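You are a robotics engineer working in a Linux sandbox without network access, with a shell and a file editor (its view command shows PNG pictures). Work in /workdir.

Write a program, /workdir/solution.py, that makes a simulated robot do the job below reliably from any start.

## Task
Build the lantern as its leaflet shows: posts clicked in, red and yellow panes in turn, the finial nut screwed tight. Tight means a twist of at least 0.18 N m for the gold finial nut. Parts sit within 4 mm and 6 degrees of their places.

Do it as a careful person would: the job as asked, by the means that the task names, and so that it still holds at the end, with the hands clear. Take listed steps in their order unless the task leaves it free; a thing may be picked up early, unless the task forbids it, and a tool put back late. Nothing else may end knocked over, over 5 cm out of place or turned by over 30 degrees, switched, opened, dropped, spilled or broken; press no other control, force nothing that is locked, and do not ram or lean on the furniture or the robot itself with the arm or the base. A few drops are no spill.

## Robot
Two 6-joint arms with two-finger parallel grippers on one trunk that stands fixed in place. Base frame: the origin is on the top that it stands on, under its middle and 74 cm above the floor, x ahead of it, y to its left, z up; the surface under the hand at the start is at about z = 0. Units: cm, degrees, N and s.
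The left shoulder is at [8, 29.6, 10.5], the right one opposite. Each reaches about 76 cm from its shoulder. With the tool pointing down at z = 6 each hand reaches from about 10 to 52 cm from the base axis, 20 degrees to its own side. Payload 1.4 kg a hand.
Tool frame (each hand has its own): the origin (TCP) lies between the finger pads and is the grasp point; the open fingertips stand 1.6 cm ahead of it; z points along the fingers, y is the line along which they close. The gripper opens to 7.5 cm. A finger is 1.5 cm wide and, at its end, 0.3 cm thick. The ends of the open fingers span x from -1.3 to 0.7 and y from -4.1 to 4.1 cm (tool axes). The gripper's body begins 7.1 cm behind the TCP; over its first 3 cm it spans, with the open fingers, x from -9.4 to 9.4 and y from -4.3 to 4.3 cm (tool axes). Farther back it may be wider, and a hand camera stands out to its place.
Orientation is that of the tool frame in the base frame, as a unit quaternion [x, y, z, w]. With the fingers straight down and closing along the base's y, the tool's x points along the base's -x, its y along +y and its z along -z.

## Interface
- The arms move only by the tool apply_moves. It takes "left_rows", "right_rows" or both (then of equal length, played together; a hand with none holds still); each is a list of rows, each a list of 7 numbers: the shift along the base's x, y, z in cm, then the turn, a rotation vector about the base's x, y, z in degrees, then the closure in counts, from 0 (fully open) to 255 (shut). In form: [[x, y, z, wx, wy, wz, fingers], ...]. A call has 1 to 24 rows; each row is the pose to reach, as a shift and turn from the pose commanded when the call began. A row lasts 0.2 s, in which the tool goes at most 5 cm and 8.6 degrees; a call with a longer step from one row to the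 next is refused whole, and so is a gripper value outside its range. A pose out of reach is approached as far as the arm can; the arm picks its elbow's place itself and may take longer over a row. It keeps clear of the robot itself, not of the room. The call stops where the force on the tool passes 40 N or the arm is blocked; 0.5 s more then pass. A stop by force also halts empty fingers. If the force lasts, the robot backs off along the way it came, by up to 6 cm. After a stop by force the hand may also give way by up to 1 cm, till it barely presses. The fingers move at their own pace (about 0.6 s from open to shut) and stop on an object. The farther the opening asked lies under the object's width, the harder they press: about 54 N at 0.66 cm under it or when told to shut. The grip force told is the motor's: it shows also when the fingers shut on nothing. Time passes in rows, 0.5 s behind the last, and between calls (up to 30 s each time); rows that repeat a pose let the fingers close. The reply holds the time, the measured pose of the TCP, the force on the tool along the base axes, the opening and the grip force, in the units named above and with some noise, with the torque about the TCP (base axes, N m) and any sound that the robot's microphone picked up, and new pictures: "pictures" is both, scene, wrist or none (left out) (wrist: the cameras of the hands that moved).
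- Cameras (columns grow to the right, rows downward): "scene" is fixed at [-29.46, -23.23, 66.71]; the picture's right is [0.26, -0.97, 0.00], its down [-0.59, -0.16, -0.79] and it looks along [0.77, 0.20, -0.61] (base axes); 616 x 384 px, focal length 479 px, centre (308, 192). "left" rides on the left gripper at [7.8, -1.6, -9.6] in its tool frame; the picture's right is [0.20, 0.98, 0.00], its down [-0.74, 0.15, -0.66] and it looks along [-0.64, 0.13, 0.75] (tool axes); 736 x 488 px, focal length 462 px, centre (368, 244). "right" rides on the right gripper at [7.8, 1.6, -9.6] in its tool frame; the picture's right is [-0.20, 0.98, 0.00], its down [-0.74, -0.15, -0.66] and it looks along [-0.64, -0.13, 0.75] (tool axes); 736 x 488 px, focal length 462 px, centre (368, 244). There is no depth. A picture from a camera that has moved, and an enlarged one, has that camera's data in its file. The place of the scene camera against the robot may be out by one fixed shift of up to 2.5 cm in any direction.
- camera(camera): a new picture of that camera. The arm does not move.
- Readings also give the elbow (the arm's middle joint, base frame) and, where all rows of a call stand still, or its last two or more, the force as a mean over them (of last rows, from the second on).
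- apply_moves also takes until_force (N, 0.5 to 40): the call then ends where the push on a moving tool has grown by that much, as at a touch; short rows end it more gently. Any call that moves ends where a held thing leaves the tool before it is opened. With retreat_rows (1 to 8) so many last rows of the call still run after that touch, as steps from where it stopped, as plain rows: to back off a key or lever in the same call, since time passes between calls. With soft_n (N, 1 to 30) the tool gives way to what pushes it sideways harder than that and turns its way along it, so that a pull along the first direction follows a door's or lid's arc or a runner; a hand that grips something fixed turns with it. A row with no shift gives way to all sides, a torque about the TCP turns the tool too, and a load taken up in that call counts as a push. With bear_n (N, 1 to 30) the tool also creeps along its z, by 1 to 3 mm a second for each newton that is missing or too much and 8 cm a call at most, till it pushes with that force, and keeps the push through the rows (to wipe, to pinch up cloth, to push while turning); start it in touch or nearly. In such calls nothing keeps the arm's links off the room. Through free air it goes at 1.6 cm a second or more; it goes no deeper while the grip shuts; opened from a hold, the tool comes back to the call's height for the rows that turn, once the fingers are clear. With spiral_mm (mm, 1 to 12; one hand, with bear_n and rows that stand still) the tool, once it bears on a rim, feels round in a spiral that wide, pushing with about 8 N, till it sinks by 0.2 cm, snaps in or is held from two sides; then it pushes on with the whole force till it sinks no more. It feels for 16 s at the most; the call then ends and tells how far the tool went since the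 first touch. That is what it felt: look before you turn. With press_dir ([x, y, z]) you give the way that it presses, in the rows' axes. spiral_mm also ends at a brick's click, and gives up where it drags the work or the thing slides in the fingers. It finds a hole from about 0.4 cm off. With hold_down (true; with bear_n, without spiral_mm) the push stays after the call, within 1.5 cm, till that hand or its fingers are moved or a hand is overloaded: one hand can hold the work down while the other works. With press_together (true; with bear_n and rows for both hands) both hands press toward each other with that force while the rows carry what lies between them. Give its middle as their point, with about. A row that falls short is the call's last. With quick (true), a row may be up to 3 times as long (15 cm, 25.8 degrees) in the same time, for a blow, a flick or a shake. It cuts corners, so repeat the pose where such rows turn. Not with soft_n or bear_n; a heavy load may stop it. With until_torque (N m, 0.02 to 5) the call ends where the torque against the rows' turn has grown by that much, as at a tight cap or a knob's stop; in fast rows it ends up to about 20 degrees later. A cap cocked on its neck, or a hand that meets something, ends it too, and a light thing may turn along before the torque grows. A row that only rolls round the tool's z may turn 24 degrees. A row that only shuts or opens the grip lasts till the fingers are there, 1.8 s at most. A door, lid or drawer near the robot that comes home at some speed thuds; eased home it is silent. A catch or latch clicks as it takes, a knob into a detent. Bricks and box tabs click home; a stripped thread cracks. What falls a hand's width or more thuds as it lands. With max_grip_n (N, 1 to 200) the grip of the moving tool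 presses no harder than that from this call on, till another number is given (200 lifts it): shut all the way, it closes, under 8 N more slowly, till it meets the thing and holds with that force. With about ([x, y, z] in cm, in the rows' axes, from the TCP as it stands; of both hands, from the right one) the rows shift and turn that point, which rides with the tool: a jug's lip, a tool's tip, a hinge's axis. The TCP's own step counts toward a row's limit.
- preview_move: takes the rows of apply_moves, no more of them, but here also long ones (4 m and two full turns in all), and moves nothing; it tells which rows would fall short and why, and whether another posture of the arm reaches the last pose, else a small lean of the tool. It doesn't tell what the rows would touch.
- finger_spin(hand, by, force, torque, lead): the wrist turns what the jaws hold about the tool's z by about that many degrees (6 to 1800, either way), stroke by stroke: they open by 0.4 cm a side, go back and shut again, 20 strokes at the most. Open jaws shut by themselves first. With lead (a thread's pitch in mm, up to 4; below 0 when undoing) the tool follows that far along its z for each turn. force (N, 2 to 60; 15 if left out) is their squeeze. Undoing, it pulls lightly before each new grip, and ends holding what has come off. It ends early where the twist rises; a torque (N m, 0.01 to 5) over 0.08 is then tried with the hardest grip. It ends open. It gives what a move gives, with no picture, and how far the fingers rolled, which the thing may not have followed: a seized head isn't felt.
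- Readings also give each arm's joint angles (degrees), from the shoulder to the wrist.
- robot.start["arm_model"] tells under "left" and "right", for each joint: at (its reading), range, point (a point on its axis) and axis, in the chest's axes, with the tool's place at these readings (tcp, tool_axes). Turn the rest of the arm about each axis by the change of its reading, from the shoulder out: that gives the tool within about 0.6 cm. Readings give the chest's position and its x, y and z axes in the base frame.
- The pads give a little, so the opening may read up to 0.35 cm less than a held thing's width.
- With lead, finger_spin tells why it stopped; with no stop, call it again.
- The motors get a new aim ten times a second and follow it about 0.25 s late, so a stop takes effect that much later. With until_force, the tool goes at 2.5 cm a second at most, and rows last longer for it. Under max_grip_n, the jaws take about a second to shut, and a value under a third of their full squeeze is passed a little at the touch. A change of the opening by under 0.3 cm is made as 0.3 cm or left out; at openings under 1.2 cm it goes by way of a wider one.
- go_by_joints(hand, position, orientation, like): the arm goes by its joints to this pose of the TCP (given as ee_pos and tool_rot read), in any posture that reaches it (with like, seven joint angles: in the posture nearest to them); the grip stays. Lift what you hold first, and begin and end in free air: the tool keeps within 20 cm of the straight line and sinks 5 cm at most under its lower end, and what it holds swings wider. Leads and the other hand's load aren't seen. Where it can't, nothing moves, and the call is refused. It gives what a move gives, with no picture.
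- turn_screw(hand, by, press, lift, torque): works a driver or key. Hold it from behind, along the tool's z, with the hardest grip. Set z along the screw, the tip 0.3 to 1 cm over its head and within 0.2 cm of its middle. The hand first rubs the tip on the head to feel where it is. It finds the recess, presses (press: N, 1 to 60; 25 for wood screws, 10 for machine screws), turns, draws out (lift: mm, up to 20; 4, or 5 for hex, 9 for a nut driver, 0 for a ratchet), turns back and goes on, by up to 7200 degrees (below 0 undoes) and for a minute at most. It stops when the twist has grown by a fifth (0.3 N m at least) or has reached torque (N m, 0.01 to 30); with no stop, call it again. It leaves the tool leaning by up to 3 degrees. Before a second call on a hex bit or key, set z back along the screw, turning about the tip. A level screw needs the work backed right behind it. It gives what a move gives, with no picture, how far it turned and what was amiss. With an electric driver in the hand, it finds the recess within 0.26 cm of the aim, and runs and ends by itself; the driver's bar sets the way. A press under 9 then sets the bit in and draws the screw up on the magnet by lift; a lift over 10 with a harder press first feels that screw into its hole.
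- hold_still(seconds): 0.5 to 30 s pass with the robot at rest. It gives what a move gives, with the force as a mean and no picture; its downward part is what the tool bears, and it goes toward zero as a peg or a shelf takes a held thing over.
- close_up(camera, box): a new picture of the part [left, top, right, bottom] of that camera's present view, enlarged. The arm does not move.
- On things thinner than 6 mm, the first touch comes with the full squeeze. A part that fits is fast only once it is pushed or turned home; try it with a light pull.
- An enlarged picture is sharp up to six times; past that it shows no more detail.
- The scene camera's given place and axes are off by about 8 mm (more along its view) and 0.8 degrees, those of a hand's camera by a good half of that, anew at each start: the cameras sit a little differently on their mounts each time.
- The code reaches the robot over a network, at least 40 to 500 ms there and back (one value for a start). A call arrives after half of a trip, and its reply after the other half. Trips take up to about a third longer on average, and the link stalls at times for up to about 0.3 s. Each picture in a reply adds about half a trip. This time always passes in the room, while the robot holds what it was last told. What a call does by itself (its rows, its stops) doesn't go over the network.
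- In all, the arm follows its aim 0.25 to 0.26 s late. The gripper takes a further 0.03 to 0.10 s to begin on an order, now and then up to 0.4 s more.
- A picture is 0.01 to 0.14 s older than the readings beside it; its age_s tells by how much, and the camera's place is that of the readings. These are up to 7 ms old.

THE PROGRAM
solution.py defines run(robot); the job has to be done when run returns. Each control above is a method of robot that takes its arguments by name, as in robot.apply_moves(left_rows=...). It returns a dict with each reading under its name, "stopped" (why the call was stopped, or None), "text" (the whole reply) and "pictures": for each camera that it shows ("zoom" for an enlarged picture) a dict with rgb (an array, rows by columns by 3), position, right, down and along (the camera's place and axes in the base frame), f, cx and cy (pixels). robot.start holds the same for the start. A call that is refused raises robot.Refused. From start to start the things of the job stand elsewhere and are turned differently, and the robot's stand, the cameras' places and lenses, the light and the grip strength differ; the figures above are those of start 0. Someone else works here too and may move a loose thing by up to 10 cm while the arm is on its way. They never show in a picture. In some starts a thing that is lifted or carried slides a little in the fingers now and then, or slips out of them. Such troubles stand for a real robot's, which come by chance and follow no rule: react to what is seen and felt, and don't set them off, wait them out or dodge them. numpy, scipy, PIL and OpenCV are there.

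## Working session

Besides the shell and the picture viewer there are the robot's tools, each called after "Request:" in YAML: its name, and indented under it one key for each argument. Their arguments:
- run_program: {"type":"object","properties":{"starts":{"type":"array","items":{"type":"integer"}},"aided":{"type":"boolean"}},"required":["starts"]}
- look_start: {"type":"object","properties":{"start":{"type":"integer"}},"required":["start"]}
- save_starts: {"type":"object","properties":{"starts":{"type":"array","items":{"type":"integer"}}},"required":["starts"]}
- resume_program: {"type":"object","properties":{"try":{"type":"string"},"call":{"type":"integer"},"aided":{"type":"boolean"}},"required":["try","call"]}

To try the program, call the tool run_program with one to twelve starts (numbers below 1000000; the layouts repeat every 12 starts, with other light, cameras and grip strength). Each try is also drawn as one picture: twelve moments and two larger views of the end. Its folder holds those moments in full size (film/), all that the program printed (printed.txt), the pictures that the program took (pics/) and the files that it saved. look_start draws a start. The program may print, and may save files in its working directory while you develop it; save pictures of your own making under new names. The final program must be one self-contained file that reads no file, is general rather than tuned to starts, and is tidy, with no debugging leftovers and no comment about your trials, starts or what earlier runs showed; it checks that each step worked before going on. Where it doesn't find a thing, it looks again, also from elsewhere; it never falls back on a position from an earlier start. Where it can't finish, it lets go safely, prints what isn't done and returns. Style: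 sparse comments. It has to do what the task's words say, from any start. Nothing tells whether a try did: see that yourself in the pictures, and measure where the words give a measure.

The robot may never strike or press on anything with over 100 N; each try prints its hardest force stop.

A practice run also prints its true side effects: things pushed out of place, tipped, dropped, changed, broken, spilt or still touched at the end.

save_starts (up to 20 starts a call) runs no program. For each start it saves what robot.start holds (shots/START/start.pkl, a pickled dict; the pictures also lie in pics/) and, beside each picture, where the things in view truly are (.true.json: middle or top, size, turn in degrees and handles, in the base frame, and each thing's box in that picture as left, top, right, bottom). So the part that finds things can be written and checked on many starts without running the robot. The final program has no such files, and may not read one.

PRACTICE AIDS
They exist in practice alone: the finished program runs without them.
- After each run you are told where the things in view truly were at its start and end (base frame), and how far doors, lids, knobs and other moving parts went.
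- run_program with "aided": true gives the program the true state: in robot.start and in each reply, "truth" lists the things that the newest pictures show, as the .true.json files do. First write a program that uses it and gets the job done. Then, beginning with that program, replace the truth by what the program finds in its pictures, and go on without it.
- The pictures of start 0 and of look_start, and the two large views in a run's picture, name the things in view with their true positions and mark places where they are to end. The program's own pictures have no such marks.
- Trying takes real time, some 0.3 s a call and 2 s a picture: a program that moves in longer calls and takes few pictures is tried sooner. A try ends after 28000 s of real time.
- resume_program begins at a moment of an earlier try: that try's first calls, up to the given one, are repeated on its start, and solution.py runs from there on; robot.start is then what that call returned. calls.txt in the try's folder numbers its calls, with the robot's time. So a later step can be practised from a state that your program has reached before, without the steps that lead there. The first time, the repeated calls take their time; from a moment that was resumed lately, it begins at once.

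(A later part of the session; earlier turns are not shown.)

```bash
cd /workdir && cat src/e_find.py src/e_plan.py
```

```text
# --------------------------------------------------------------- searching

TABLE_TONE = np.array([3.03, 0.16, 0.2])
CELL = 0.5
GROUND = np.stack(np.meshgrid(np.arange(-8, 74, CELL), np.arange(-58, 46, CELL), [0.], indexing="ij"), -1)[:, :, 0]
LYING_NUT = pose((-1.75, 0, 1.35), ry(101))


def ramp(v, a, b):
    return np.clip((v - a) / (b - a), 0, 1)


class Shot(View):
    """A picture kept for searching, with the arms masked out and its pixels sorted by colour."""

    def __init__(self, picture, arm):
        self.arm, self.q = arm, arm.q
        super().__init__(picture, Node(None, arm.camera.world()))
        for other in arm.room.arms:
            P, r = other.balls(other.q[None])
            uv, C = self.project(P[0])
            for at, depth, radius in zip(uv, C[:, 2], r + (0.25 if other is arm else 1.5)):
                if depth > radius + 1 and np.abs(at).max() < 5000:
                    cv2.circle(self.open, tuple(at.astype(int).tolist()), int(self.f * radius / depth), 0, -1)
        table, some = TABLE_TONE, self.tone[::4, ::4][self.open[::4, ::4] > 0]
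        for wide in (2, 1.5, 1):
            near = (np.abs(some - table) < wide * np.array([0.15, 0.05, 0.05])).all(1)
            table = np.median(some[near], 0) if near.sum() > 400 else table
        b, r, y = np.moveaxis(self.tone - table.astype(np.float32), -1, 0)
        gold = ramp(y, 0.17, 0.33) * ramp(r - y, 0.5, 0.25)
        self.colour = {"gold": gold, "red": ramp(r, 0.42, 0.62) * (1 - gold),
                       "wood": ramp(r, 0.06, 0.15) * ramp(r, 0.75, 0.55) * ramp(b, -0.12, -0.25) * ramp(y, 0.25, 0.1),
                       "white": ramp(b - 1.5 * y - r, 0.14, 0.3) * ramp(b, -0.2, -0.05)}
        self.colour["pane"] = gold + self.colour["red"]

    def colours(self, name, X):
        """How much the points have this colour, and whether they are in the picture."""
        uv, C = self.project(X)
        shown = self.shows(uv, C)
        return sample(self.colour[name], uv) * shown, shown


def spots(xs, ys, zs):
    return np.array([(x, y, z) for x in xs for y in ys for z in np.atleast_1d(zs)], float)


def border(x, y, z):
    return np.r_[spots(np.linspace(-x, x, 5), (-y, y), z), spots((-x, x), np.linspace(-y, y, 5), z)]


def hexagon(r, z):
    corners = lathe([(z, r)], 6)
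    return np.concatenate([corners + s * (np.roll(corners, 1, 0) - corners) for s in (0, 1 / 3, 2 / 3)])


def roof_stencil(z):
    return [("red", np.r_[lathe([(z + 1.5, 7.8)], 6) @ rz(6).T, lathe([(z + 1.5, 7.8)], 6) @ rz(-6).T,
                          lathe([(z + 1.5, 6.5), (z + 1.5, 4)], 6) @ rz(30).T], True),
            ("gold", lathe([(z + 3.6, 1.2)], 6), True), ("red", hexagon(10.6, z + 1.5), False)]


def lying_pane(colour):
    return Pattern([(colour, spots((-3.8, -1.5, 1.5, 3.8), (-1.9, 1.9), 0.4), True), (colour, border(5.5, 3.5, 0.4), False)],
                   range(0, 180, 8), [pose(R=rz(a)) @ pose((-4.55, 0, 0.2), ry(90) @ rz(90)) for a in (0, 180)])


# A stencil lists points that have, or have not, a colour. It is tried at each heading; a match stands for one of the poses.
Pattern = namedtuple("Pattern", "stencil headings poses")
AS_IS, TWOFOLD, SIXFOLD = (list(pose(R=rz(np.arange(n) * 360 / n))) for n in (1, 2, 6))
PATTERNS = {
    "base": Pattern([("wood", np.r_[hexagon(8, DECK), hexagon(4.5, DECK)], True), ("wood", hexagon(11.3, 1.3), False)],
                    range(0, 60, 6), SIXFOLD),
    "roofed": Pattern(roof_stencil(10), range(0, 60, 6), SIXFOLD),
    "roof": Pattern(roof_stencil(0), range(0, 60, 6), AS_IS),
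    "post rack": Pattern([("white", border(5.2, 8.7, 2), True), ("white", border(7.3, 10.8, 2), False),
                          ("wood", spots((-3.5, 3.5), (-7, 0, 7), (4, 7)), True)], range(0, 180, 5), TWOFOLD),
    "pane rack": Pattern([("white", border(7.3, 8.8, 2), True), ("white", border(9.3, 10.8, 2), False),
                          ("pane", spots((-6, -2.6, 2.6, 6), (-7.5, 0, 7.5), (4, 8)), True)], range(0, 180, 5), TWOFOLD),
    "ring": Pattern([("white", lathe([(4.4, 1.25)], 8), True), ("white", lathe([(4.4, 3.2), (0, 3.6)], 12), False)], [0], AS_IS),
    "nut": Pattern([("gold", lathe([(1.5, 0.6)], 6), True), ("pane", lathe([(1.5, 3), (1.5, 4)], 12), False),
                    ("white", lathe([(0, 3)], 12), False)], [0], AS_IS + [pose(R=rz(a)) @ LYING_NUT for a in range(0, 360, 30)]),
    "post": Pattern([("wood", spots(np.linspace(-3.8, 3.8, 7), [0], 0.7), True), ("wood", border(5.6, 1.8, 0.7), False)],
                    range(0, 180, 6), [T @ pose((-4.5, 0, 0.675), ry(90)) for T in TWOFOLD]),
    "red": lying_pane("red"), "yellow": lying_pane("gold")}


def scan(shots, pattern, allowed, n=5):
    """The best few matches of a stencil on the table: score, and pose."""
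    layers, best, yaw = {}, np.zeros(GROUND.shape[:2]), np.zeros(GROUND.shape[:2])
    for colour, z in {(colour, z) for colour, P, _ in pattern.stencil for z in P[:, 2]}:
        value, shown = np.sum([shot.colours(colour, GROUND + (0, 0, z)) for shot in shots], 0)
        layers[colour, z] = np.pad(cv2.GaussianBlur((value / (shown + 0.2)).astype(np.float32), (0, 0), 0.7), 40)
    w, h = best.shape
    for a in pattern.headings:
        score = np.ones_like(best)
        for colour, P, wanted in pattern.stencil:
            cells = np.round(P @ rz(a).T / CELL).astype(int) + 40
            mean = sum(layers[colour, z][i:i + w, j:j + h] for (i, j, _), z in zip(cells, P[:, 2])) / len(P)
            score *= 0.03 + mean if wanted else (1 - mean) ** 2
        yaw[score > best] = a
        best = np.maximum(best, score)
    best, found = best * allowed, []
    while len(found) < n and best.max() > max([0.25 * s for s, _ in found], default=0):
        at = np.unravel_index(np.argmax(best), best.shape)
        found.append((best[at], pose(GROUND[at], rz(yaw[at]))))
        best[norm(GROUND - GROUND[at], axis=2) < 3] = 0
    return found


def resting(node, cm, degrees):
    """The expected pose of a thing that can shift and turn on the table."""
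    A = np.kron(np.eye(2), node.T[:3, :3])
    return node.T.copy(), A.T @ spread([cm, cm, 0.03], [0.1, 0.1, degrees]) @ A


# ------------------------------------------------------ grasps and regrasps

class Hold:
    """One way to grip a part. Pinches: height on the part, offset across it, depth along the fingers, merit."""

    def __init__(self, pinches, width, opening, grip, leans=(-65, 65), headings=(0,), liked=10, final=True, rolls=(0,)):
        self.width, self.opening, self.grip, self.final = width, opening, grip, final
        found = [(pose((x, 0, z), pointing(a, lean)) @ pose((0, 0, -depth), rz(roll)), merit - abs(lean - liked) / 15 - abs(roll) / 5)
                 for z, x, depth, merit in pinches for lean in range(leans[0], leans[1] + 1, 5) for a in headings for roll in rolls]
        self.poses, self.merit = (np.array(column) for column in zip(*found))
        self.height = pinches[0][0]


PANE_HOLDS = [Hold([(8.1, x, 0.4, -abs(x) / 2) for x in (-1.2, -0.6, 0, 0.6, 1.2)], 0.39, 2.4, 40),
              Hold([(7.9, 0, 0.3, 0)], 5.06, 6.8, 12, headings=(90,), final=False)]
HOLDS = {"post": [Hold([(7.9, 0, 0.1, 0)], 1.35, 3.4, 200)], "red": PANE_HOLDS, "yellow": PANE_HOLDS,
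         "ring": [Hold([(3.2, 0, 0.7, 0), (3.7, 0, 0.9, -1)], 4, 6.4, 20)],
         "roof": [Hold([(3.3, 0, 0.9, 0)], 3.7, 6, 200, headings=(0, 15, 30, 45))],
         "nut": [Hold([(0.9, 0, 1.2, 0), (1.1, 0, 1.1, -0.5)], 2.7, 4.6, 200, (10, 35), liked=20),
                 Hold([(0.9, 0, 1.2, 5)], 2.8, 5.2, 30, (-140, 140), final=False, liked=0, rolls=(-16, 0, 16))]}
TURNS = {"post": 36, "red": 2, "yellow": 2, "ring": 36, "roof": 6, "nut": 36}
Plan = namedtuple("Plan", "score arm hold pick place seat")


def alike(kind):
    """The turns about a part's axis that change nothing."""
    return pose(R=rz(np.arange(TURNS[kind]) * 360 / TURNS[kind]))


def backed(T, cm):
    return T @ pose((0, 0, -cm))


class Seat:
    """A place for a part, on a holder or on the table.

    way: shifts from there on the way in. mouth: how much higher the part rests if it misses.
    poses: the part's allowed poses in the seat's frame. settled: the pose that it takes once let go.
    """

    def __init__(self, kind, holder, T, way, mouth=0, poses=None, settled=None):
        self.kind, self.holder, self.node = kind, holder, Node(None, T, holder)
        self.way, self.mouth, self.settled, self.part = np.array(way, float), mouth, settled, None
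        self.poses = alike(kind) if poses is None else poses

    def shifts(self):
        return self.way @ self.holder.world()[:3, :3].T if self.holder else self.way


def lantern_seats(base):
    """The places of the parts, in the order of the leaflet."""
    seats = [Seat("ring", base, pose((0, 0, DECK)), [(0, 0, 13.5), (0, 0, 12.2)], ROD_TOP - DECK)]
    seats += [Seat("post", base, pose(R=rz(a)) @ pose((CIRCLE, 0, 1.4)), [(0, 0, 3.2), (0, 0, 1.6)], 1.2)
              for a in range(0, 360, 60)]
    for kind, first in (("red", 30), ("yellow", 90)):
        seats += [Seat(kind, base, pose(R=rz(a)) @ pose((APOTHEM, 0, 1.1), rz(90)),
                       [rz(a) @ (2.6, 0, 2.5), (0, 0, 2.3), (0, 0, 1.9)], 1.5) for a in range(first, 360, 120)]
    return seats + [Seat("roof", base, pose((0, 0, 10)), [(0, 0, 6.2), (0, 0, 4.8)], 4.3),
                    Seat("nut", base, pose((0, 0, ROD_TOP - 0.3)), [(0, 0, 1.8), (0, 0, 0.7)], 0.3)]


def rack_seats(rack):
    if rack.kind == "post rack":
        return [Seat("post", rack, pose((x, y, 0.8)), [(0, 0, 3.2), (0, 0, 1.6)], 1.2) for x in (-3.5, 3.5) for y in (-7, 0, 7)]
    return [Seat("red", rack, pose((x, y, 0.5)), [(0, 0, 3.5), (0, 0, 1.9)], 1.5) for x in (-4.3, 4.3) for y in (-7.5, 0, 7.5)]


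class Planner:
    """Chooses arm and grasp, and where no single grasp will do, a place to set the part down in between."""

    def __init__(self, room, part):
        self.room, self.part = room, part

    def ease(self, arm, hold, T, shifts):
        """For tool poses T that hold the part, how easy it is to come, hold and leave; -inf where it can't."""
        stages = [(T, hold.opening, 0), (backed(T, 2.5), hold.opening, 0.3), (backed(T, 5), hold.opening, 0.5)]
        stages += [(shifted(T, d), hold.width, 0) for d in shifts]
        solved = [arm.solve(S) for S, _, _ in stages]
        room = np.min([r for _, r in solved], 0)
        ok = np.nonzero((room > 3) & (np.abs(solved[0][0][..., 4]) < 1.25) & (T[..., 2, 2] < -0.2))
        gap = np.full(len(ok[0]), 1.2)
        for k, ((q, _), (_, width, more)) in enumerate(zip(solved, stages)):
            live = gap > 0.05
            if live.any():
                gap[live] = np.minimum(gap[live], arm.clearance(q[ok][live], width, False, [self.part], k != 2) - more)
        score = np.full(room.shape, -np.inf)
        score[ok] = np.where(gap > 0.05, 3 * gap + np.minimum(room[ok], 12) / 4 - np.abs(solved[0][0][ok][:, 4]), -np.inf)
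        return score

    def options(self, poses, shifts=((0, 0, 1.5), (0, 0, 3)), among=None, final=False):
        """For each arm and hold: the ease of each grasp with the part in the best of these poses, and the tool's pose."""
        found = {}
        for arm in self.room.arms:
            other = self.room.other(arm)
            here = other.q
            other.put(other.solve(other.parking())[0])
            for hold in HOLDS[self.part.kind]:
                T = poses[None] @ hold.poses[:, None]
                score = np.full(T.shape[:2], -np.inf)
                wanted = np.isfinite(among[arm, hold][0]) if among else np.ones(len(T), bool)
                if wanted.any() and (hold.final or not final):
                    score[wanted] = self.ease(arm, hold, T[wanted], shifts)
                found[arm, hold] = score.max(1), T[np.arange(len(T)), score.argmax(1)]
            other.put(here)
        return found

    def as_held(self, arm, hold, seat):
        """The best way into a seat with the grasp that the hand has now."""
        T = seat.node.world() @ seat.poses @ inv(self.part.T)
        score = self.ease(arm, hold, T, seat.shifts())
        return Plan(score.max(), arm, hold, None, T[score.argmax()], seat)

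    def link(self, picks, places, seat):
        plans = []
        for (arm, hold), (a, pick) in picks.items():
            b, place = places[arm, hold]
            k = np.argmax(hold.merit + a + b)
            plans.append(Plan(hold.merit[k] + a[k] + b[k], arm, hold, pick[k], place[k], seat))
        return max(plans, key=lambda plan: plan.score)

    def into(self, seat, picks=None, final=False):
        return self.options(seat.node.world() @ seat.poses, seat.shifts(), picks, final)

    def out_of(self, T):
        return self.options(T @ alike(self.part.kind))

    def direct(self, seat):
        self.picks = self.out_of(self.part.world())
        return self.link(self.picks, self.into(seat, self.picks, True), seat)

    def detour(self, seat, spares):
        """The first move of the best chain of two or three."""
        end, stops = self.into(seat, final=True), []
        for spare in spares:
            leave = self.out_of(spare.node.world() @ (spare.poses[0] if spare.settled is None else spare.settled))
            stops.append((self.link(self.picks, self.into(spare, self.picks), spare), leave, self.link(leave, end, seat).score))
        chains = [(min(first.score, last) + first.score / 9, first) for first, _, last in stops]
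        if max((score for score, _ in chains), default=-np.inf) < 2:
            for second, _, last in stops:
                if np.isfinite(last):
                    come = self.into(second.seat)
                    chains += [(min(first.score, self.link(leave, come, None).score, last) + first.score / 9 - 2, first)
                               for first, leave, _ in stops]
        score, first = max(chains, key=lambda chain: chain[0], default=(-np.inf, None))
        return first and first._replace(score=score)

    def free_spots(self, n=5):
        """Places on the table with room round them, within easy reach."""
        room = self.room
        P = np.stack(np.meshgrid(np.arange(12, 50, 2.), np.arange(-36, 37, 2.), [0.5]), -1).reshape(-1, 3)
        gap = np.min([gap_to(t, P) - 2 * (extent([t])[:, 2].max() > 5) for t in room.things + room.fixed if t is not self.part], 0)
        gap = np.minimum(gap, -(P[:, :2] @ room.low_fence[:, :2].T + room.low_fence[:, 2]).max(1) - 2)
        reach = np.min([np.abs(norm(P[:, :2] - arm.root[:2], axis=1) - 31) for arm in room.arms], 0)
        score, spots = np.where(gap > 3, np.minimum(gap, 9) - np.maximum(reach - 5, 0) / 2, -np.inf), []
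        while len(spots) < n and np.isfinite(score.max()):
            spots.append(P[np.argmax(score)] * (1, 1, 0))
            score[norm(P - spots[-1], axis=1) < 7] = -np.inf
        return spots

    def table_seats(self):
        kind, seats, way = self.part.kind, [], [(0, 0, 3), (0, 0, 1)]
        for spot in self.free_spots():
            if kind != "nut":
                seats.append(Seat(kind, None, pose(spot), way))
                continue
            tipped = np.array([pose((0, 0, 1.37 * abs(np.sin(rad(t)))), rz(a) @ ry(t)) for t in (-26, 26) for a in range(0, 360, 15)])
            seats.append(Seat(kind, None, pose(spot), way, poses=tipped, settled=np.eye(4)))
            arm = min(self.room.arms, key=lambda arm: norm(spot - arm.root))
            seats += [Seat(kind, None, pose(spot, rz(heading(arm.root - spot) + a)), way, poses=LYING_NUT @ pose(R=rz([0, 180])))
                      for a in (0, 180, 70, -70)]
        return seats
```

```bash
cd /workdir && cat src/f_survey.py
```

```text
WORKTOP = np.array([p for p in spots(np.arange(2, 64, 4), np.arange(-46, 27, 4), 2) if p[0] > 16 or abs(p[1]) < 20])


class Survey:
    """Finds the things on the table with the hands' cameras, from high above them."""

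    def __init__(self, room):
        self.room, self.shots, self.calibrated = room, [], False

    def lookouts(self, arm):
        """Poses and postures with the hand clear above everything."""
        q = rad(arm.random.uniform((-100, -45, 55, 45, -50, -110), (100, 30, 140, 83, 50, 110), (14000, 6)))
        T = arm.true(q)[0]
        q = q[(T[:, 2, 3] > 16.5) & (T[:, 2, 3] < 32) & (T[:, 2, 2] < -0.6) & (T[:, 0, 3] > 0)]
        q = q[(arm.lowest(q) > 15.5) & (arm.clearance(q) > 1.6)]
        return arm.true(q)[0], q

    def shoot(self, arm, T, score):
        arm.travel_to_one(T[np.argsort(-score)])
        self.shots.append(Shot(arm.robot.camera(camera=arm.name)["pictures"][arm.name], arm))
        return self.shots[-1]

    def sweep(self):
        """New shots that cover the whole worktop, each time from other places."""
        self.shots, need = [], np.ones(len(WORKTOP))
        for arm in self.room.arms:
            def covered(T):
                sight = (T @ arm.camera.T)[..., None, :3, 3] - WORKTOP
                return arm.sees(T, WORKTOP) * ramp(norm(sight, axis=-1), 75, 35) * ramp(unit(sight)[..., 2], 0.25, 0.7)

            T, _ = self.lookouts(arm)
            side = ramp((WORKTOP[:, 1] + 8) * np.sign(arm.root[1]), -30, 5) + 0.2
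            for _ in range(4 if len(T) else 0):
                self.shoot(arm, T, covered(T) @ (need * side))
                need *= 1 - 0.8 * covered(arm.hand.T)
            arm.park()
        print("  sweep", len(T), np.percentile(need, (50, 80, 95)).round(2))  #D

    def stock(self, rack):
        """The parts that stand in a rack."""
        parts = []
        for seat in rack_seats(rack):
            face = apply(seat.node.world(), spots(np.linspace(-2, 2, 5), [0], (6, 7, 8, 8.7)))
            red, gold = (sum(shot.colours(name, face)[0].sum() for shot in self.shots) for name in ("red", "gold"))
            parts.append(Node("yellow" if seat.kind == "red" and gold > red else seat.kind, seat.node.T, rack))
        return parts

    def match(self, thing, parts):
        """Fits a thing and the parts on it to the nearest shots; tells how well these show it, from 0 to 1."""
        middle, slack = apply(thing.T, [(0, 0, 1.5)]), 1 if self.calibrated else 7
        shots = [s for s in self.shots if s.shows(*s.project(middle))[0]]
        shots = sorted(shots, key=lambda s: norm(s.camera.place - middle))[:5]
        if not shots:
            return np.nan
        targets = [thing, *parts]
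        free = {s.camera: (s.camera.T.copy(), spread(0.15 * slack, 0.35 * slack)) for s in shots}
        free[thing] = resting(thing, 1.5, 15)
        fit = Fit([(s, targets) for s in shots], free, targets + [t for t in self.room.things if t not in targets])
        if not self.calibrated or BULK[thing.kind][0][0] > 5:
            fit.rough(2 if self.calibrated else 4)
        share, length = fit.refine((1.2, 0.8, 0.5, 0.25)).support()
        for shot in shots:
            shot.camera.T = free[shot.camera][0]
        return share * length / (length + 8)

    def search(self, thing):
        """Looks for a lost thing in the present shots."""
        room, old = self.room, thing.T
        parts = [t for t in room.lost if t.parent is thing]
        fresh = "rack" in thing.kind and not any(seat.holder is thing for seat in room.seats)
        allowed = np.min([norm(GROUND[..., :2] - arm.root[:2], axis=2) for arm in room.arms], 0) < 62
        for other in room.things + room.fixed:
            if other.parent is None:
                allowed &= gap_to(other, GROUND + (0, 0, 0.5)) > 0
        pattern = PATTERNS["roofed" if any(t.kind == "roof" for t in parts) else thing.kind]
        best = (0.55, None, None)
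        for score, T in scan(self.shots, pattern, allowed):
            tried = []  #D
            for P in pattern.poses if parts or len(pattern.poses) > 6 else pattern.poses[:1]:
                thing.T = T @ P
                load = self.stock(thing) if fresh else parts
                support = self.match(thing, load) - (apart(thing.T, old)[1] / 6000 if parts else 0)
                tried.append(support)  #D
                if support > best[0]:
                    best = (support, thing.T, load)
            print("  scan", thing.kind, round(score, 2), T[:2, 3], np.sort(tried)[::-1][:3].round(2))  #D
            if best[0] > 0.75:
                break
        _, T, load = best
        thing.T = old if T is None else T
        if T is None:
            return False
        room.lost = [t for t in room.lost if t is not thing and t not in load]
        room.things += [thing, *load]
        if fresh:
            for seat, part in zip(rack_seats(thing), load):
                seat.part, part.rest = part, part.T.copy()
                room.seats.append(seat)
        if self.calibrated:
            room.widen([thing])
        return True

    def find(self, needed):
        """Searches for all that is lost, and looks again from elsewhere while a thing of the needed kinds is."""
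        room = self.room
        for again in range(4):
            if again:
                self.sweep()
            for thing in sorted((t for t in room.lost if t.parent is None), key=lambda t: -BULK[t.kind][0][1]):
                self.search(thing)
            missing = [t.kind for t in room.lost if t.kind in needed]
            if not missing:
                return
        raise Trouble(f"the {missing[0]} is nowhere to be seen")

    def review(self, needed):
        """Checks that everything is where it was, and finds what is not."""
        room = self.room
        self.sweep()
        for thing in [t for t in room.things if t.parent is None]:
            family, old = room.family(thing), thing.T
            support = self.match(thing, [t for t in family if t is not thing])
            print("  review", thing.kind, round(support, 2), np.round(apart(old, thing.T), 1))  #D
            if support < 0.65:
                thing.T = old
                room.things = [t for t in room.things if t not in family]
                room.lost += family
        self.find(needed)

    def fit_mounts(self):
        """Finds how each camera sits on its hand, from the outline of the open fingers."""
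        for arm in self.room.arms:
            view = View(arm.robot.start["pictures"][arm.name], arm.camera)
            fit = Fit([(view, arm.fingers)], {arm.camera: (arm.mount, spread(0.45, 0.45))}, [arm.hand, *arm.fingers])
            fit.rough(1.4).refine((0.6, 0.4, 0.2, 0.1))
            print("mount", arm.name, np.round(fit.support(), 2))  #D

    def sightings(self, arm, base):
        """Postures of the arm, each with the hand's pose against the base as its camera saw it."""
        been, seen = [arm.q], []
        T, q = arm.viewpoints(base.place + (0, 0, 3), (22, 36), n=6000)
        T, q = (x[arm.lowest(q) > 15.5] for x in (T, q))
        while len(seen) < 4 and len(been) - len(seen) < 3:
            shot = self.shoot(arm, T, norm(q[:, None] - np.array(been), axis=2).min(1))
            been.append(arm.q)
            fit = Fit([(shot, [base])], {shot.camera: (shot.camera.T.copy(), spread(1, 3))}, [base])
            share, length = fit.rough(4).refine((1.2, 0.8, 0.5, 0.25, 0.15)).support()
            print("  sighting", arm.name, round(share, 2), round(length))  #D
            if share > 0.7 and length > 150:
                seen.append((arm, arm.q, inv(base.T) @ shot.camera.T @ inv(arm.camera.T)))
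        arm.park()
        return seen

    def calibrate(self, base):
        """Finds the joints' zero errors from sightings of the base; tells whether these agreed."""
        arms = self.room.arms
        seen = [s for arm in arms for s in self.sightings(arm, base)]
        if len(seen) < 8:
            return False

        def misses(x):
            T, out = pose((x[0], x[1], 0), rz(x[2])), [x[3:] / np.tile(np.repeat([rad(1.5), 0.1, rad(0.4)], (6, 3, 3)), 2)]
            for arm, q, relative in seen:
                y = x[3:].reshape(2, 12)[arms.index(arm)]
                model = forward(arm.root, q + y[:6])[0] @ pose(y[6:9], expm(y[9:]))
                out.append(twist_of(inv(model) @ T @ relative) / np.repeat([0.1, rad(0.2)], 3))
            return np.concatenate(out)

        found = least_squares(misses, np.r_[base.place[:2], heading(base.T[:3, 0]), np.zeros(24)], x_scale="jac")
        print("calib", np.round(np.sqrt(np.mean(found.fun[24:] ** 2)), 2), (found.x[:2] - base.place[:2]).round(2))  #D
        if np.sqrt(np.mean(found.fun[24:] ** 2)) > 2:
            return False
        base.T = pose((*found.x[:2], 0), rz(found.x[2]))
        for arm, y in zip(arms, found.x[3:].reshape(2, 12)):
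            arm.zero, arm.tool = y[:6], pose(y[6:9], expm(y[9:]))
            arm.put(arm.q)
        for shot in self.shots:
            shot.camera.T = shot.arm.true(shot.q)[0] @ shot.arm.camera.T
        return True

    def begin(self):
        """Gets to know the arms and the kit, and gives the base."""
        room, base = self.room, Node("base", np.eye(4))
        self.fit_mounts()
        for arm in room.arms:
            arm.rise()
        for _ in range(4):
            room.things, room.lost = [], [base]
            self.sweep()
            self.find(["base"])
            if self.calibrate(base):
                break
        else:
            raise Trouble("the sightings of the base do not agree")
        self.calibrated = True
        room.lost = [Node(kind, np.eye(4)) for kind in ("pane rack", "post rack", "roof", "ring", "nut")]
        keep_survey(self)  #D
        self.find([t.kind for t in room.lost])
        room.widen([base])
        room.floor = 0
        return base
```

```bash
cd /workdir && cat src/g_job.py
```

```text
# ----------------------------------------------------------------- handling

# Points that the watching hand should see, from the mouth of each seat.
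SIGHTS = {"post": [(0, 0, 0.2), (0, 0, 0.9), (0, 0, 2), (0, 0, 5)], "ring": [(0, 0, -6), (0, 0, -0.5), (0, 0, 0.5), (0, 0, 2)],
          "red": [(x, 0, z) for x in (-2.2, 2.2) for z in (0.3, 1, 4, 8)], "roof": [(0, 0, -11), (0, 0, -7), (0, 0, 3)],
          "nut": [(0, 0, -0.4), (0, 0, 0.5), (0, 0, 1.5), (0, 0, 3)]}
SIGHTS["yellow"] = SIGHTS["red"]


def in_grip(part):
    """What is known of a part's pose in the fingers: it can slide and swing between them."""
    A = np.kron(np.eye(2), part.T[:3, :3])
    cov = np.linalg.inv(A.T @ spread([0.2, 0.04, 0.2], [0.7, 0.5, 0.7]) @ A)
    about, pinch = part.T[1, :3], inv(part.T)[:3, 3]
    sway = rad(3) * np.r_[np.cross(pinch, about), about]
    cov[5, 5] += rad(4) ** 2 * (part.kind == "roof")
    return part.T.copy(), np.linalg.inv(cov + np.outer(sway, sway))


class Job:
    def __init__(self, robot):
        self.room = Room(robot)
        self.survey, self.steps, self.plan = Survey(self.room), [], None

    def fix(self, arms, anchor, cm, loose=None, glance=False):
        """Looks with these hands and refines their poses, the anchor's and those of the parts on it or in a hand."""
        family = self.room.family(anchor)
        held = [arm.held for arm in arms if arm.held]
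        free = {arm.hand: (arm.hand.T.copy(), spread(0.4 * cm, 0.6 * cm)) for arm in arms}
        free.update({part: in_grip(part) for part in held})
        free.update({part: (part.rest, spread(0.3, 4) if part is loose else spread(0.1, 1)) for part in family if part.parent})
        free[anchor] = resting(anchor, 0.15, 8 if anchor.kind in ("nut", "post") else 0.6)
        around = np.concatenate([extent([t]) + d for t in family + held for d in (-1.5, 1.5)])
        fit = Fit([(arm.look(around), family + held) for arm in arms], free, self.room.in_sight())
        before = {node: node.T for node in free}
        keep(self, fit)  #D
        share, length = fit.refine([c for c in (1.8, 1.2, 0.8, 0.5) if c <= cm] + [0.25, 0.15]).support(family)
        report(self, fit, ("glance " if glance else "fix ") + anchor.kind)  #D
        if glance or share < 0.55 or length < 15:
            for node, T in before.items():
                node.T = T
            if not glance or (share < 0.4 and length > 25):
                raise Trouble(f"the {anchor.kind} is not seen where it was")
        for arm in arms:
            arm.trust()
        return fit

    def glance(self, arm, anchor):
        """A check on the way that the anchor is still there."""
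        return lambda: arm.sees(arm.hand.T, extent([anchor])).any() and self.fix([arm], anchor, 1.2, glance=True)

    def watch(self, arm, anchor, points, poses):
        """Sets the other hand where its camera sees the points while this one works at the poses."""
        other, here = self.room.other(arm), arm.q
        T, q = other.viewpoints(points.mean(0), (22, 50), (368, 120), (220, 60), 7000)
        T, q = np.r_[other.hand.T[None], T[:500]], np.r_[other.q[None], q[:500]]
        gap = np.full(len(q), 9.)
        for posture in arm.solve(np.array(poses))[0]:
            arm.put(posture)
            gap = np.minimum(gap, other.clearance(q))
        B, r = arm.balls(arm.q[None], cargo=False)
        across = arm.hand.T[:3, 1]
        arm.put(here)
        camera = T @ other.camera.T
        shown = other.sees(T, points)
        sight = points + unit(camera[:, None, :3, 3] - points)[:, None] * np.arange(1, 22, 0.4)[:, None, None]
        for k in range(len(q)):
            shown[k] &= (norm(sight[k, ::2, :, None] - B[0], axis=-1) > r + 0.2).all((0, 2))
        for thing in self.room.things:
            if arm.hand not in thing.chain():
                shown &= (gap_to(thing, sight) > 0.1).all(1) | (gap_to(thing, points) < 0)
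        distance = norm(points.mean(0) - camera[:, :3, 3], axis=1)
        way = unit(points.mean(0) - camera[:, :3, 3])
        score = (8 * shown.mean(1) + 4 * np.abs(way @ across) - distance / 20 - 2 * np.abs(way[:, 2] + 0.55)
                 + np.minimum(gap, 4) / 2 + np.minimum(other.lowest(q), 16) / 5)
        order = np.argsort(-score)
        order = order[gap[order] > 1.5]
        print("  watch", len(order), [(shown[i].mean().round(2), gap[i].round(1), way[i].round(2), abs(way[i] @ across).round(2)) for i in order[:1]])  #D
        other.travel_to_one(T[order], self.glance(other, anchor))

    def spares(self, planner):
        kind = planner.part.kind
        if kind in ("ring", "roof", "nut"):
            return planner.table_seats()
        return [s for s in self.room.seats if s.holder is not self.base and not s.part and (s.kind == "post") == (kind == "post")]

    def choose(self, seat):
        """The part to take for this seat, and the plan for its next move."""
        built = [s.part for s in self.steps]
        planners = [Planner(self.room, part) for part in self.room.of(seat.kind) if part not in built]
        plans = [planner.direct(seat) for planner in planners]
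        if max((plan.score for plan in plans), default=0) < 2:
            for k, planner in enumerate(planners):
                plan = planner.detour(seat, self.spares(planner))
                if plan and plan.score - 3 > plans[k].score:
                    plans[k] = plan._replace(score=plan.score - 3)
        if max((plan.score for plan in plans), default=-np.inf) == -np.inf:
            raise Trouble(f"no way to grasp the {seat.kind} and bring it in")
        k = np.argmax([plan.score for plan in plans])
        return planners[k].part, plans[k]

    def onward(self, arm, seat):
        """A new plan for the part that is already in the hand."""
        planner = Planner(self.room, arm.held)
        for seats in ([seat] if self.plan.hold.final else [], [self.plan.seat] * (self.plan.seat is not seat), self.spares(planner)):
            plans = [planner.as_held(arm, self.plan.hold, s) for s in seats]
            if plans and max(plan.score for plan in plans) > -np.inf:
                return arm.held, max(plans, key=lambda plan: plan.score)
        raise Trouble(f"no place to bring the {arm.held.kind} to")

    def take(self, part, plan):
        arm, hold = plan.arm, plan.hold
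        anchor, grasp = part.chain()[-1], inv(part.world()) @ plan.pick
        self.park(self.room.other(arm))
        arm.jaws(hold.opening)
        arm.travel(backed(plan.pick, 5), self.glance(arm, anchor))
        self.fix([arm], anchor, 1.2)
        try:
            if not arm.slide(backed(part.world() @ grasp, 1.5)):
                raise Trouble(f"the hand was stopped near the {part.kind}")
            arm.settle(backed(part.world() @ grasp, 1.5), 0.15, 1)
            seen = self.fix([arm], anchor, 0.5).support([part])[0]
            arm.settle(part.world() @ grasp, 0.1, 3)
            arm.jaws(0, max_grip_n=hold.grip)
            show(arm, "closed")  #D
            if not max(hold.width - 0.5, 0.15) < arm.width < hold.width + 0.4:
                if seen < 0.4:
                    self.room.lose(part)
                raise Trouble(f"the fingers did not get the {part.kind}")
        except Trouble:
            arm.jaws(hold.opening)
            arm.slide(backed(arm.hand.T, 5))
            raise
        for seat in self.room.seats:
            if seat.part is part:
                seat.part = None
        part.attach(arm.hand)
        part.T[1, 3] -= apply(part.T, (0, 0, hold.height))[1]
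        arm.held = part
        arm.nudge((0, 0, 3), 0.7)

    def aim(self, part, plan):
        """A function that gives the tool's pose with the part at a shift from its seat."""
        seat = plan.seat
        now = inv(seat.node.world()) @ plan.place @ part.T
        wanted = min(seat.poses, key=lambda T: apart(T, now)[1])
        if seat.holder and TURNS[part.kind] > 6:
            wanted = wanted @ pose(R=rz(heading((inv(wanted) @ now)[:3, 0])))
        return lambda d=(0, 0, 0): shifted(seat.node.world() @ wanted @ inv(part.T), d)

    def sight(self, arm, holder, cm):
        """Both hands look at the held part and at where it is to go."""
        fit = self.fix([arm, self.room.other(arm)], holder, cm)
        if fit.support([arm.held])[0] < 0.4:
            raise Trouble(f"the {arm.held.kind} is not seen well in the fingers")

    def hover(self, plan, goal):
        """Brings the part just over the mouth of its seat."""
        arm, over = plan.arm, plan.seat.shifts()[-1]
        for _ in range(4):
            arm.settle(goal(over), 0.1, 2)
            before = arm.hand.place - goal(over)[:3, 3]
            self.sight(arm, plan.seat.holder, 0.5)
            print("  miss", np.round(apart(arm.hand.T, goal(over)), 2), true_of(self, arm.held), true_of(self, plan.seat.holder))  #D
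            if norm(arm.hand.place - goal(over)[:3, 3] - before) < 0.25 and apart(arm.hand.T, goal(over))[1] < 2:
                break
        arm.settle(goal(over), 0.06, 3)

    def lower(self, arm, goal, z, step=0.4):
        """Lowers the part to z over its seat; tells whether it followed."""
        lag, force = arm.reading[2, 3] - arm.command[2, 3], arm.force[2]
        ran = arm.nudge(goal((0, 0, z))[:3, 3] - arm.hand.place, step)
        show(arm, f"lower {z:.1f} at {(arm.hand.T - goal())[:3, 3].round(2)}")  #D
        return ran and (arm.reading[2, 3] - arm.command[2, 3] - lag < 0.3 or arm.force[2] - force < 4)

    def enter(self, plan, goal):
        arm, seat = plan.arm, plan.seat
        for _ in range(4):
            self.hover(plan, goal)
            if self.lower(arm, goal, max(seat.mouth - 0.8, 0)):
                return
            arm.slide(goal(seat.shifts()[-1]), 0.5)
        raise Trouble(f"the {seat.kind} does not go in")

    def click(self, arm, goal):
        """Presses a post home."""
        self.lower(arm, goal, 0)
        for _ in range(10):
            if "snap" in arm.reply["text"] or arm.reply["stopped"]:
                break
            arm.nudge((0, 0, -0.4), 0.2)
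            show(arm, "press")  #D
        heard = "snap" in arm.reply["text"]
        arm.slide(goal((0, 0, -0.1)), 0.5)
        if not heard:
            raise Trouble("the post did not click")

    def release(self, plan, T):
        """Lets go of the part, which comes to rest at T, and draws the hand back."""
        arm, seat, part = plan.arm, plan.seat, plan.arm.held
        arm.held, seat.part = None, part
        arm.jaws(plan.hold.opening)
        part.parent, part.T = None, T
        part.attach(seat.holder)
        part.rest = part.T.copy()
        arm.slide(backed(arm.hand.T, 5))

    def confirm(self, plan):
        """Sees that the part sits in its seat."""
        seat, part = plan.seat, plan.seat.part
        fit = self.fix([plan.arm, self.room.other(plan.arm)], seat.holder, 0.8, loose=part)
        middle = (0, 0, BULK[part.kind][-1][3] / 2)
        cm, degrees = norm(apply(part.T, middle) - apply(part.rest, middle)), angle(part.axis, UP)
        print("  confirm", part.kind, np.round(fit.support([part]), 2), round(cm, 2), round(degrees, 1), true_of(self, part))  #D
        if fit.support([part])[0] < 0.45 or cm > 0.6 or degrees > 8:
            if fit.support([part])[0] < 0.6:
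                self.room.lose(part)
            seat.part, part.rest = None, part.T.copy()
            raise Trouble(f"the {part.kind} does not sit right")

    def put(self, part, plan):
        arm, seat, goal = plan.arm, plan.seat, self.aim(part, plan)
        self.park(self.room.other(arm))
        arm.travel(goal(seat.shifts()[0]), seat.holder and self.glance(arm, seat.holder))
        if not seat.holder:
            arm.slide(goal(seat.shifts()[-1]))
            self.lower(arm, goal, -0.15, 0.3)
            return self.release(plan, goal() @ part.T if seat.settled is None else seat.node.world() @ seat.settled)
        points = apply(seat.node.world(), np.array(SIGHTS[part.kind]) + (0, 0, seat.mouth))
        self.watch(arm, seat.holder, points, [backed(goal(), 5), goal(), *map(goal, seat.shifts())])
        self.sight(arm, seat.holder, 1.2)
        try:
            if len(seat.way) > 2:
                arm.settle(goal(seat.shifts()[0]), 0.15, 2)
            for d in seat.shifts()[1:]:
                arm.slide(goal(d), 0.8)
            if part.kind == "nut" and seat.holder is self.base:
                return self.tighten(plan, goal)
            self.enter(plan, goal)
            if part.kind == "post" and seat.holder is self.base:
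                self.click(arm, goal)
            else:
                self.lower(arm, goal, -0.1, 0.6)
        except Trouble:
            if arm.held:
                for d in seat.shifts()[::-1]:
                    arm.slide(goal(d), 0.8)
            raise
        self.release(plan, goal() @ part.T)
        self.confirm(plan)

    def tighten(self, plan, goal):
        screw_test(self, plan, goal)  #D

    def park(self, *arms):
        """Parks these arms; if one finds no way, the other arm makes room first."""
        for arm in arms:
            try:
                arm.park()
            except Trouble:
                self.room.other(arm).park()
                arm.park()

    def fill(self, seat):
        """Brings a part into this seat, and starts afresh after a setback."""
        setbacks, unsure = 0, False
        for _ in range(20):
            try:
                if unsure:
                    self.park(*self.room.arms)
                    self.survey.review(["base", seat.kind])
                    unsure = False
                if self.plan and self.plan.arm.held:
                    part, self.plan = self.onward(self.plan.arm, seat)
                else:
                    part, self.plan = self.choose(seat)
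                    tell_plan(self, seat)  #D
                    self.take(part, self.plan)
                self.put(part, self.plan)
            except Trouble as trouble:
                print("Setback:", trouble)
                setbacks, unsure = setbacks + 1, True
                if setbacks > 6:
                    raise
            if seat.part:
                return
        raise Trouble(f"the {seat.kind} could not be brought in")

    def build(self):
        if not self.steps:
            self.base = self.survey.begin()
            self.steps = lantern_seats(self.base)
            self.room.seats += self.steps
        for seat in self.steps:
            if not seat.part:
                checkpoint(self)  #D
                self.fill(seat)
        self.park(*self.room.arms)
```

```bash
cd /workdir && cat w/aid.py w/x.sh w/r.sh w/x5.py w/x6.py w/x7.py w/ed.py w/lib.py w/t2.py
```

```text
# ---- development aids (never in the final file)
import pickle,time,traceback
from PIL import Image
LOG=[]
class Tap:
    def __init__(s,r): TAP[:]=[s];s.r=r;s.start=r.start;s.Refused=r.Refused;s.truth=r.start.get('truth');s.last=r.start;s.tag='';s.n=0;s.pics=0
    def __getattr__(s,k):
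        f=getattr(s.r,k)
        def g(**kw):
            o=f(**kw);s.n+=1
            if 'time' in o: s.last=o
            if o.get('pictures'):
                s.truth=o.get('truth');s.pics+=1
                if 0: LOG.append(dict(tag=s.tag,n=s.n,pictures={c:dict(p) for c,p in o['pictures'].items()},cam=kw.get('camera'),truth=o.get('truth'),last={a:b for a,b in s.last.items() if a not in('pictures','truth')}))
            return o
        return g
def dump(robot): pickle.dump([dict(robot.start)]+LOG,open('log.pkl','wb'))
KINDS={'lantern base':'base','lantern roof':'roof','lantern post':'post','red lantern pane':'red','yellow lantern pane':'yellow','ring light':'ring','gold finial nut':'nut'}
def true_pose(t):
    k=KINDS[t['name']];c=np.array(t['centre'],float)
    if k=='nut' or t['tilt']>30: 
        R=rz(t["yaw"])@ry(t["tilt"]);return pose(c-R[:,2]*t['size'][2]/2,R)
    return pose([c[0],c[1],t['foot_top_z'][0]],rz(t['yaw']))
def truth_nodes(things): return [Node(KINDS[t['name']],true_pose(t)) for t in things or [] if t['name'] in KINDS]
def show(a,tag=''):
    r=a.reply;print(f"  [{a.robot.n}] {tag}",a.name,'lag',((a.reading-a.command)[:3,3]*10).round(1),'F',a.force,'tq',a.torque,'w',a.width,[l[:170] for l in r['text'].split('\n') if not l.startswith(('left_','right_','chest','time','stops so')) and 'allow a turn' not in l])
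def keep(job,fit):
    V=[v for v,_ in fit.looks];N=list(set(n for t in list(fit.things)+[v.camera for v in V]+list(fit.free)+[t for _,T in fit.looks for t in T] for n in t.chain()));I={n:i for i,n in enumerate(N)};I[None]=None
    pickle.dump(dict(nodes=[(n.kind,n.T,I[n.parent]) for n in N],looks=[(v.key,I[v.camera],[I[t] for t in T]) for v,T in fit.looks],free={I[n]:x for n,x in fit.free.items()},things=[I[t] for t in fit.things],truth=TAP[0].truth),open(f'k{TAP[0].n:04d}.pkl','wb'))
import builtins
def print0(*a,**k):
    if TAP and not getattr(TAP[0],'offline',0):
        with open('dbg.txt','a') as f: builtins.print(*a,file=f)
    else: builtins.print(*a,**k)
_vi=View.__init__
def _view_init(s,p,c):
    _vi(s,p,c);s.key=(np.round(p['position'],2).tolist(),float(p['f']),TAP[0].pics if TAP else 0)
View.__init__=_view_init;TAP=[]
def draw(fit,view):
    im=(255*(np.clip(view.rgb,0,255)/255)**.8).astype(np.uint8)
    for o,goal,value,reach,noise in getattr(fit,'jobs',[]):
        if o.view is not view: continue
        uv=view.project(o.points())[0];miss=goal-(uv*o.normal).sum(1)[:,None]
        hit=((np.abs(miss)<2.5*noise[:,None])&(value>.25)).any(1)
        for u,h in zip(uv,hit): cv2.circle(im,tuple(np.round(u*8).astype(int)),7,(0,255,0) if h else (0,0,255),-1,cv2.LINE_AA,3)
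    return im
def report(job,fit,tag):
    n=TAP[0].n;s=[]
    for k,(view,tg) in enumerate(fit.looks):
        s.append('/'.join('%.2f:%d'%fit.support([t],view) for t in tg if t.parent is None or t.parent.kind=='palm')+' all %.2f:%d'%fit.support(None,view))
        Image.fromarray(draw(fit,view)).save(f'f{n:04d}_{k}_{tag.replace(" ","_")}.jpg',quality=88)
    mv=' '.join(f"{nd.kind}({apart(T0,nd.T)[0]*10:.1f},{apart(T0,nd.T)[1]:.1f})" for nd,(T0,_) in fit.free.items() if nd.parent is None or nd.parent.kind=='palm')
    print(f'  [{n}] {tag}:',' | '.join(s),mv)
def true_of(job,node):
    if node is None: return None
    L=[t for t in TAP[0].truth or [] if KINDS.get(t['name'])==node.kind]
    if not L: return None
    c=apply(node.world(),[0,0,L[0]['size'][2]/2]);t=min(L,key=lambda t:norm(c-t['centre']));return (np.round(c-t['centre'],1).tolist(),t['centre'],t['yaw'],t['tilt'])
def rough_racks(room):
    for kinds,rack in ((('post',),'post rack'),(('red','yellow'),'pane rack')):
        P=room.of(*kinds);R=P[0].T[:3,:3];X=np.array([p.place for p in P])@R
        c=(X.min(0)+X.max(0))/2;c[2]=0;room.things.append(Node(rack,pose(R@c,R)))
def truth_setup(job,truth):
    room=job.room;room.things=truth_nodes(truth);rough_racks(room);room.widen(room.things);room.floor=0
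    for p in room.of('post'): p.attach(room.of('post rack')[0])
    for p in room.of('red','yellow'): p.attach(room.of('pane rack')[0])
    job.base=room.of('base')[0];room.seats=[s for r in room.of('post rack','pane rack') for s in rack_seats(r)]
    for s in room.seats: s.part=min(room.of('post','red','yellow'),key=lambda p:norm(p.place-s.node.place));s.part.rest=s.part.T.copy()
    job.steps=lantern_seats(job.base);room.seats+=job.steps
import io,zlib,base64
class Saver(pickle.Pickler):
    def persistent_id(s,o):
        if isinstance(o,type) and globals().get(o.__name__) is o and o.__module__==Trouble.__module__: return ('c',o.__name__)
        if isinstance(o,Tap): return ('r',0)
        if isinstance(o,Hold): return ('h',[(k,v.index(o)) for k,v in HOLDS.items() if o in v][0])
        if isinstance(o,list):
            for k,v in SHAPE.items():
                if o is v: return ('s',k)
def dumps(o):
    b=io.BytesIO();Saver(b).dump(o);return b.getvalue()
def loads(b,robot=None):
    class L(pickle.Unpickler):
        def persistent_load(s,p): return {'c':lambda k:globals()[k],'r':lambda k:robot,'s':lambda k:SHAPE[k],'h':lambda k:HOLDS[k[0]][k[1]]}[p[0]](p[1])
    return L(io.BytesIO(b)).load()
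def checkpoint(job):
    shots,job.survey.shots=job.survey.shots,[];r=TAP[0]
    for a in job.room.arms: a.reply=None
    open(f's{r.n:04d}.pkl','wb').write(dumps(job));job.survey.shots=shots;print(f'CHECKPOINT {r.n} t={r.last["time"]:.0f}')
    STOP[0]-=1
    if STOP[0]<0: raise Done()
STOP=[999]
def on_cut(a):
    print('  CUT',a.name,a.robot.n,'q',deg(a.q).round(),'tcp',a.hand.place,'cam',a.camera.place,'elbow',a.reply[a.name+'_elbow'],'F',a.force,[l[:200] for l in a.reply['text'].split('\n') if not l.startswith(('left_','right_','chest','time','stops so'))])
def keep_survey(sv):
    if not TAP: return
    shots,sv.shots=sv.shots,[]
    for a in sv.room.arms: a.reply=None
    open(f'v{TAP[0].n:04d}.pkl','wb').write(dumps((sv,[(s.key,s.arm,s.q,s.camera.T,s.other_q) for s in shots])));sv.shots=shots
_si=Shot.__init__
def _shot_init(s,p,arm): _si(s,p,arm);s.other_q=arm.room.other(arm).q
Shot.__init__=_shot_init
def tell_plan(job,seat):
    p=job.plan;print(seat.kind.upper(),'' if p.seat is seat else 'DETOUR',p.seat.node.place.round(1),round(p.score,1),p.arm.name,'lean',angle(p.pick[:3,2],-UP).round(),angle(p.place[:3,2],-UP).round())
np.set_printoptions(suppress=True,precision=2,linewidth=200,legacy='1.25')
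#!/bin/bash
# build an experiment: src + aids + given files
cd /workdir; cat src/*.py w/aid.py "$@" > solution.py; python3 -m py_compile solution.py
#!/bin/bash
# r.sh RUN N [driver]: build for resume from checkpoint N of RUN
cd /workdir; python3 - <<P > w/state.py
import base64,zlib
print('STATE=',repr(base64.b64encode(zlib.compress(open('runs/$1/s%04d.pkl'%$2,'rb').read())).decode()));print('STATE_N=$2')
P
w/x.sh w/state.py ${3:-w/x6.py}
class Done(Exception): pass
def peek(job,tag):
    r=TAP[0];a=job.room.other(job.plan.arm);a.look(apply(job.base.T,block(8,8,11,19)));T=r.truth or []
    print('  PEEK',tag,[(t['name'][-4:],t['centre'],t['yaw'],t['tilt']) for t in T if t['name'] in('lantern base','gold finial nut','lantern roof')])
def screw_test(job,plan,goal,strokes=24):
    arm,base=plan.arm,job.base;nut=arm.held
    job.hover(plan,goal);checkpoint(job)
    for z in (.5,.4,.3,.2,.1,0): job.lower(arm,goal,z)
    peek(job,'down')
    G=inv(nut.T);a=np.arange(-180,181,5);xy=nut.place[:2]
    at=lambda a,z: pose(np.r_[xy,z],rz(a))@G
    z=nut.place[2];a0=heading(nut.world()[:3,0]);q,room=arm.solve(at(a0+a,z));ok=(room>4)&(np.abs(q[:,4])<1.2)&(arm.clearance(q,4.6,False,[nut,base]+job.room.of('roof'))>0.5)
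    hi=a0+5*(np.argmin(np.r_[ok[36:],False])-1);lo=a0-5*(np.argmin(np.r_[ok[36::-1],False])-1);print('range',lo-a0,hi-a0,'z',z)
    mid=(lo+hi)/2;lo,hi=max(lo,mid-60),min(hi,mid+60);now=a0;arm.held=None
    for k in range(strokes):
        n=int((now-lo)/7)+1
        arm.play(arm.to_read(at(np.linspace(now,lo,n+1)[1:],z-.2)),until_torque=.3);show(arm,f'turn {k} z {nut.place[2]:.2f} a {heading(nut.world()[:3,0])-lo:.0f}')
        stopped=arm.reply['stopped'];now=lo+(heading(nut.world()[:3,0])-lo+180)%360-180
        arm.jaws(4.4)
        if k%3==0 or stopped: peek(job,k)
        if stopped and k>1: break
        arm.play(arm.to_read(at(np.linspace(now,hi,int((hi-now)/7)+2)[1:],z)));arm.settle(at(hi,z),.1,1);arm.jaws(0);now=hi
    arm.slide(backed(arm.hand.T,5))
    raise Done()
def run(robot):
    robot=Tap(robot);job=Job(robot)
    try: job.build()
    except Done: pass
    except Exception: traceback.print_exc()
    print('cpu',round(time.process_time()),'calls',robot.n,'pics',robot.pics)
class Done(Exception): pass
def run(robot):
    robot=Tap(robot)
    if 'STATE' in globals():
        job=loads(zlib.decompress(base64.b64decode(STATE)),robot);robot.n=STATE_N
        fresh=globals().get('upgrade');fresh and fresh(job)
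    else: job=Job(robot)
    try: job.build()
    except Done: pass
    except Exception: traceback.print_exc()
    print('cpu',round(time.process_time()),'calls',robot.n,'pics',robot.pics)
class Done(Exception): pass
def run(robot):
    robot=Tap(robot)
    if 'STATE' in globals():
        job=loads(zlib.decompress(base64.b64decode(STATE)),robot);robot.n=STATE_N
        fresh=globals().get('upgrade');fresh and fresh(job)
    else: job=Job(robot)
    try: job.build()
    except Done: pass
    except Exception: traceback.print_exc()
    print('cpu',round(time.process_time()),'calls',robot.n,'pics',robot.pics)
def upgrade(job):
    def no(*a): raise Done()
    job.survey.review=no;job.park0=job.park
    def park(*arms):
        if len(arms)==2: TAP[0].camera(camera='scene');TAP[0].camera(camera='right');raise Done()
        job.park0(*arms)
    job.park=park
def sub(f,a,b):
    f='/workdir/'+f;s=open(f).read();assert s.count(a)==1,(f,s.count(a),a);open(f,'w').write(s.replace(a,b))
def between(f,a,b,new):
    f='/workdir/'+f;s=open(f).read();i=s.index(a);j=s.index(b,i+1) if b else len(s);open(f,'w').write(s[:i]+new+s[j:])
import glob
exec(''.join(open(f).read() for f in sorted(glob.glob('/workdir/src/*.py'))))
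exec(open('/workdir/w/dev.py').read());exec(open('/workdir/w/aid.py').read())
np.set_printoptions(suppress=True,precision=2,linewidth=180)
class Fake:
    class Refused(Exception): pass
    def __init__(s,start): s.start=start
def loadfit(run,n):
    k=pickle.load(open(f'{run}/k{n:04d}.pkl','rb'));P=sorted((f for f in glob.glob(run+'/pics/*.png') if '/000_' not in f),key=lambda f:int(f.split('/')[-1].split('_')[0]))
    N=[Node(kind,T) for kind,T,_ in k['nodes']]
    for nd,(_,_,p) in zip(N,k['nodes']): nd.parent=None if p is None else N[p]
    looks=[]
    for (pos,f,i),c,T in k['looks']:
        p=loadpng(P[i-1]);assert norm(p['position']-pos)<.05,(p['position'],pos)
        looks.append((View(p,N[c]),[N[t] for t in T]))
    return Fit(looks,{N[i]:x for i,x in k['free'].items()},[N[i] for i in k['things']]),k['truth']
exec(open('w/lib.py').read())
import sys;exec(open('w/layout_table.py').read())
def setup(s):
    d=pickle.load(open(f'shots/{s}/start.pkl','rb'));r=Fake(d);T={}
    for c in ('left','right','scene'):
        for t in json.load(open(f'shots/{s}/pics/000_{c}.true.json'))['things']: T[t['name'],tuple(t['centre'])]=t
    job=Job(r);truth_setup(job,LAYOUTS[s%12])
    for a in job.room.arms: a.put(a.solve(a.parking())[0])
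    return job
for s in map(int,sys.argv[1:]):
    try: job=setup(s)
    except Exception as e: print(s,'setup',repr(e));continue
    room=job.room;out=[];t0=time.time()
    for seat in job.steps:
        for k in range(4):
            t=time.time()
            try: part,p=job.choose(seat)
            except (Trouble,ValueError) as e: out.append(f'{seat.kind}:NONE');break
            out.append(f"{seat.kind[:2] if p.seat is seat else '~'+seat.kind[:2]}{p.arm.name[0].upper()}{p.score:.0f}/{angle(p.place[:3,2],-UP):.0f}"+(f'({time.time()-t:.0f}s)' if time.time()-t>3 else ''))
            T=p.place@inv(p.pick)@part.world() if p.seat.settled is None else p.seat.node.world()@p.seat.settled
            for sp in job.room.seats:
                if sp.part is part: sp.part=None
            part.parent,part.T=None,T;part.attach(p.seat.holder);p.seat.part=part
            if p.seat is seat: break
    print(s,f'{time.time()-t0:.0f}s',' '.join(out),flush=True)
```

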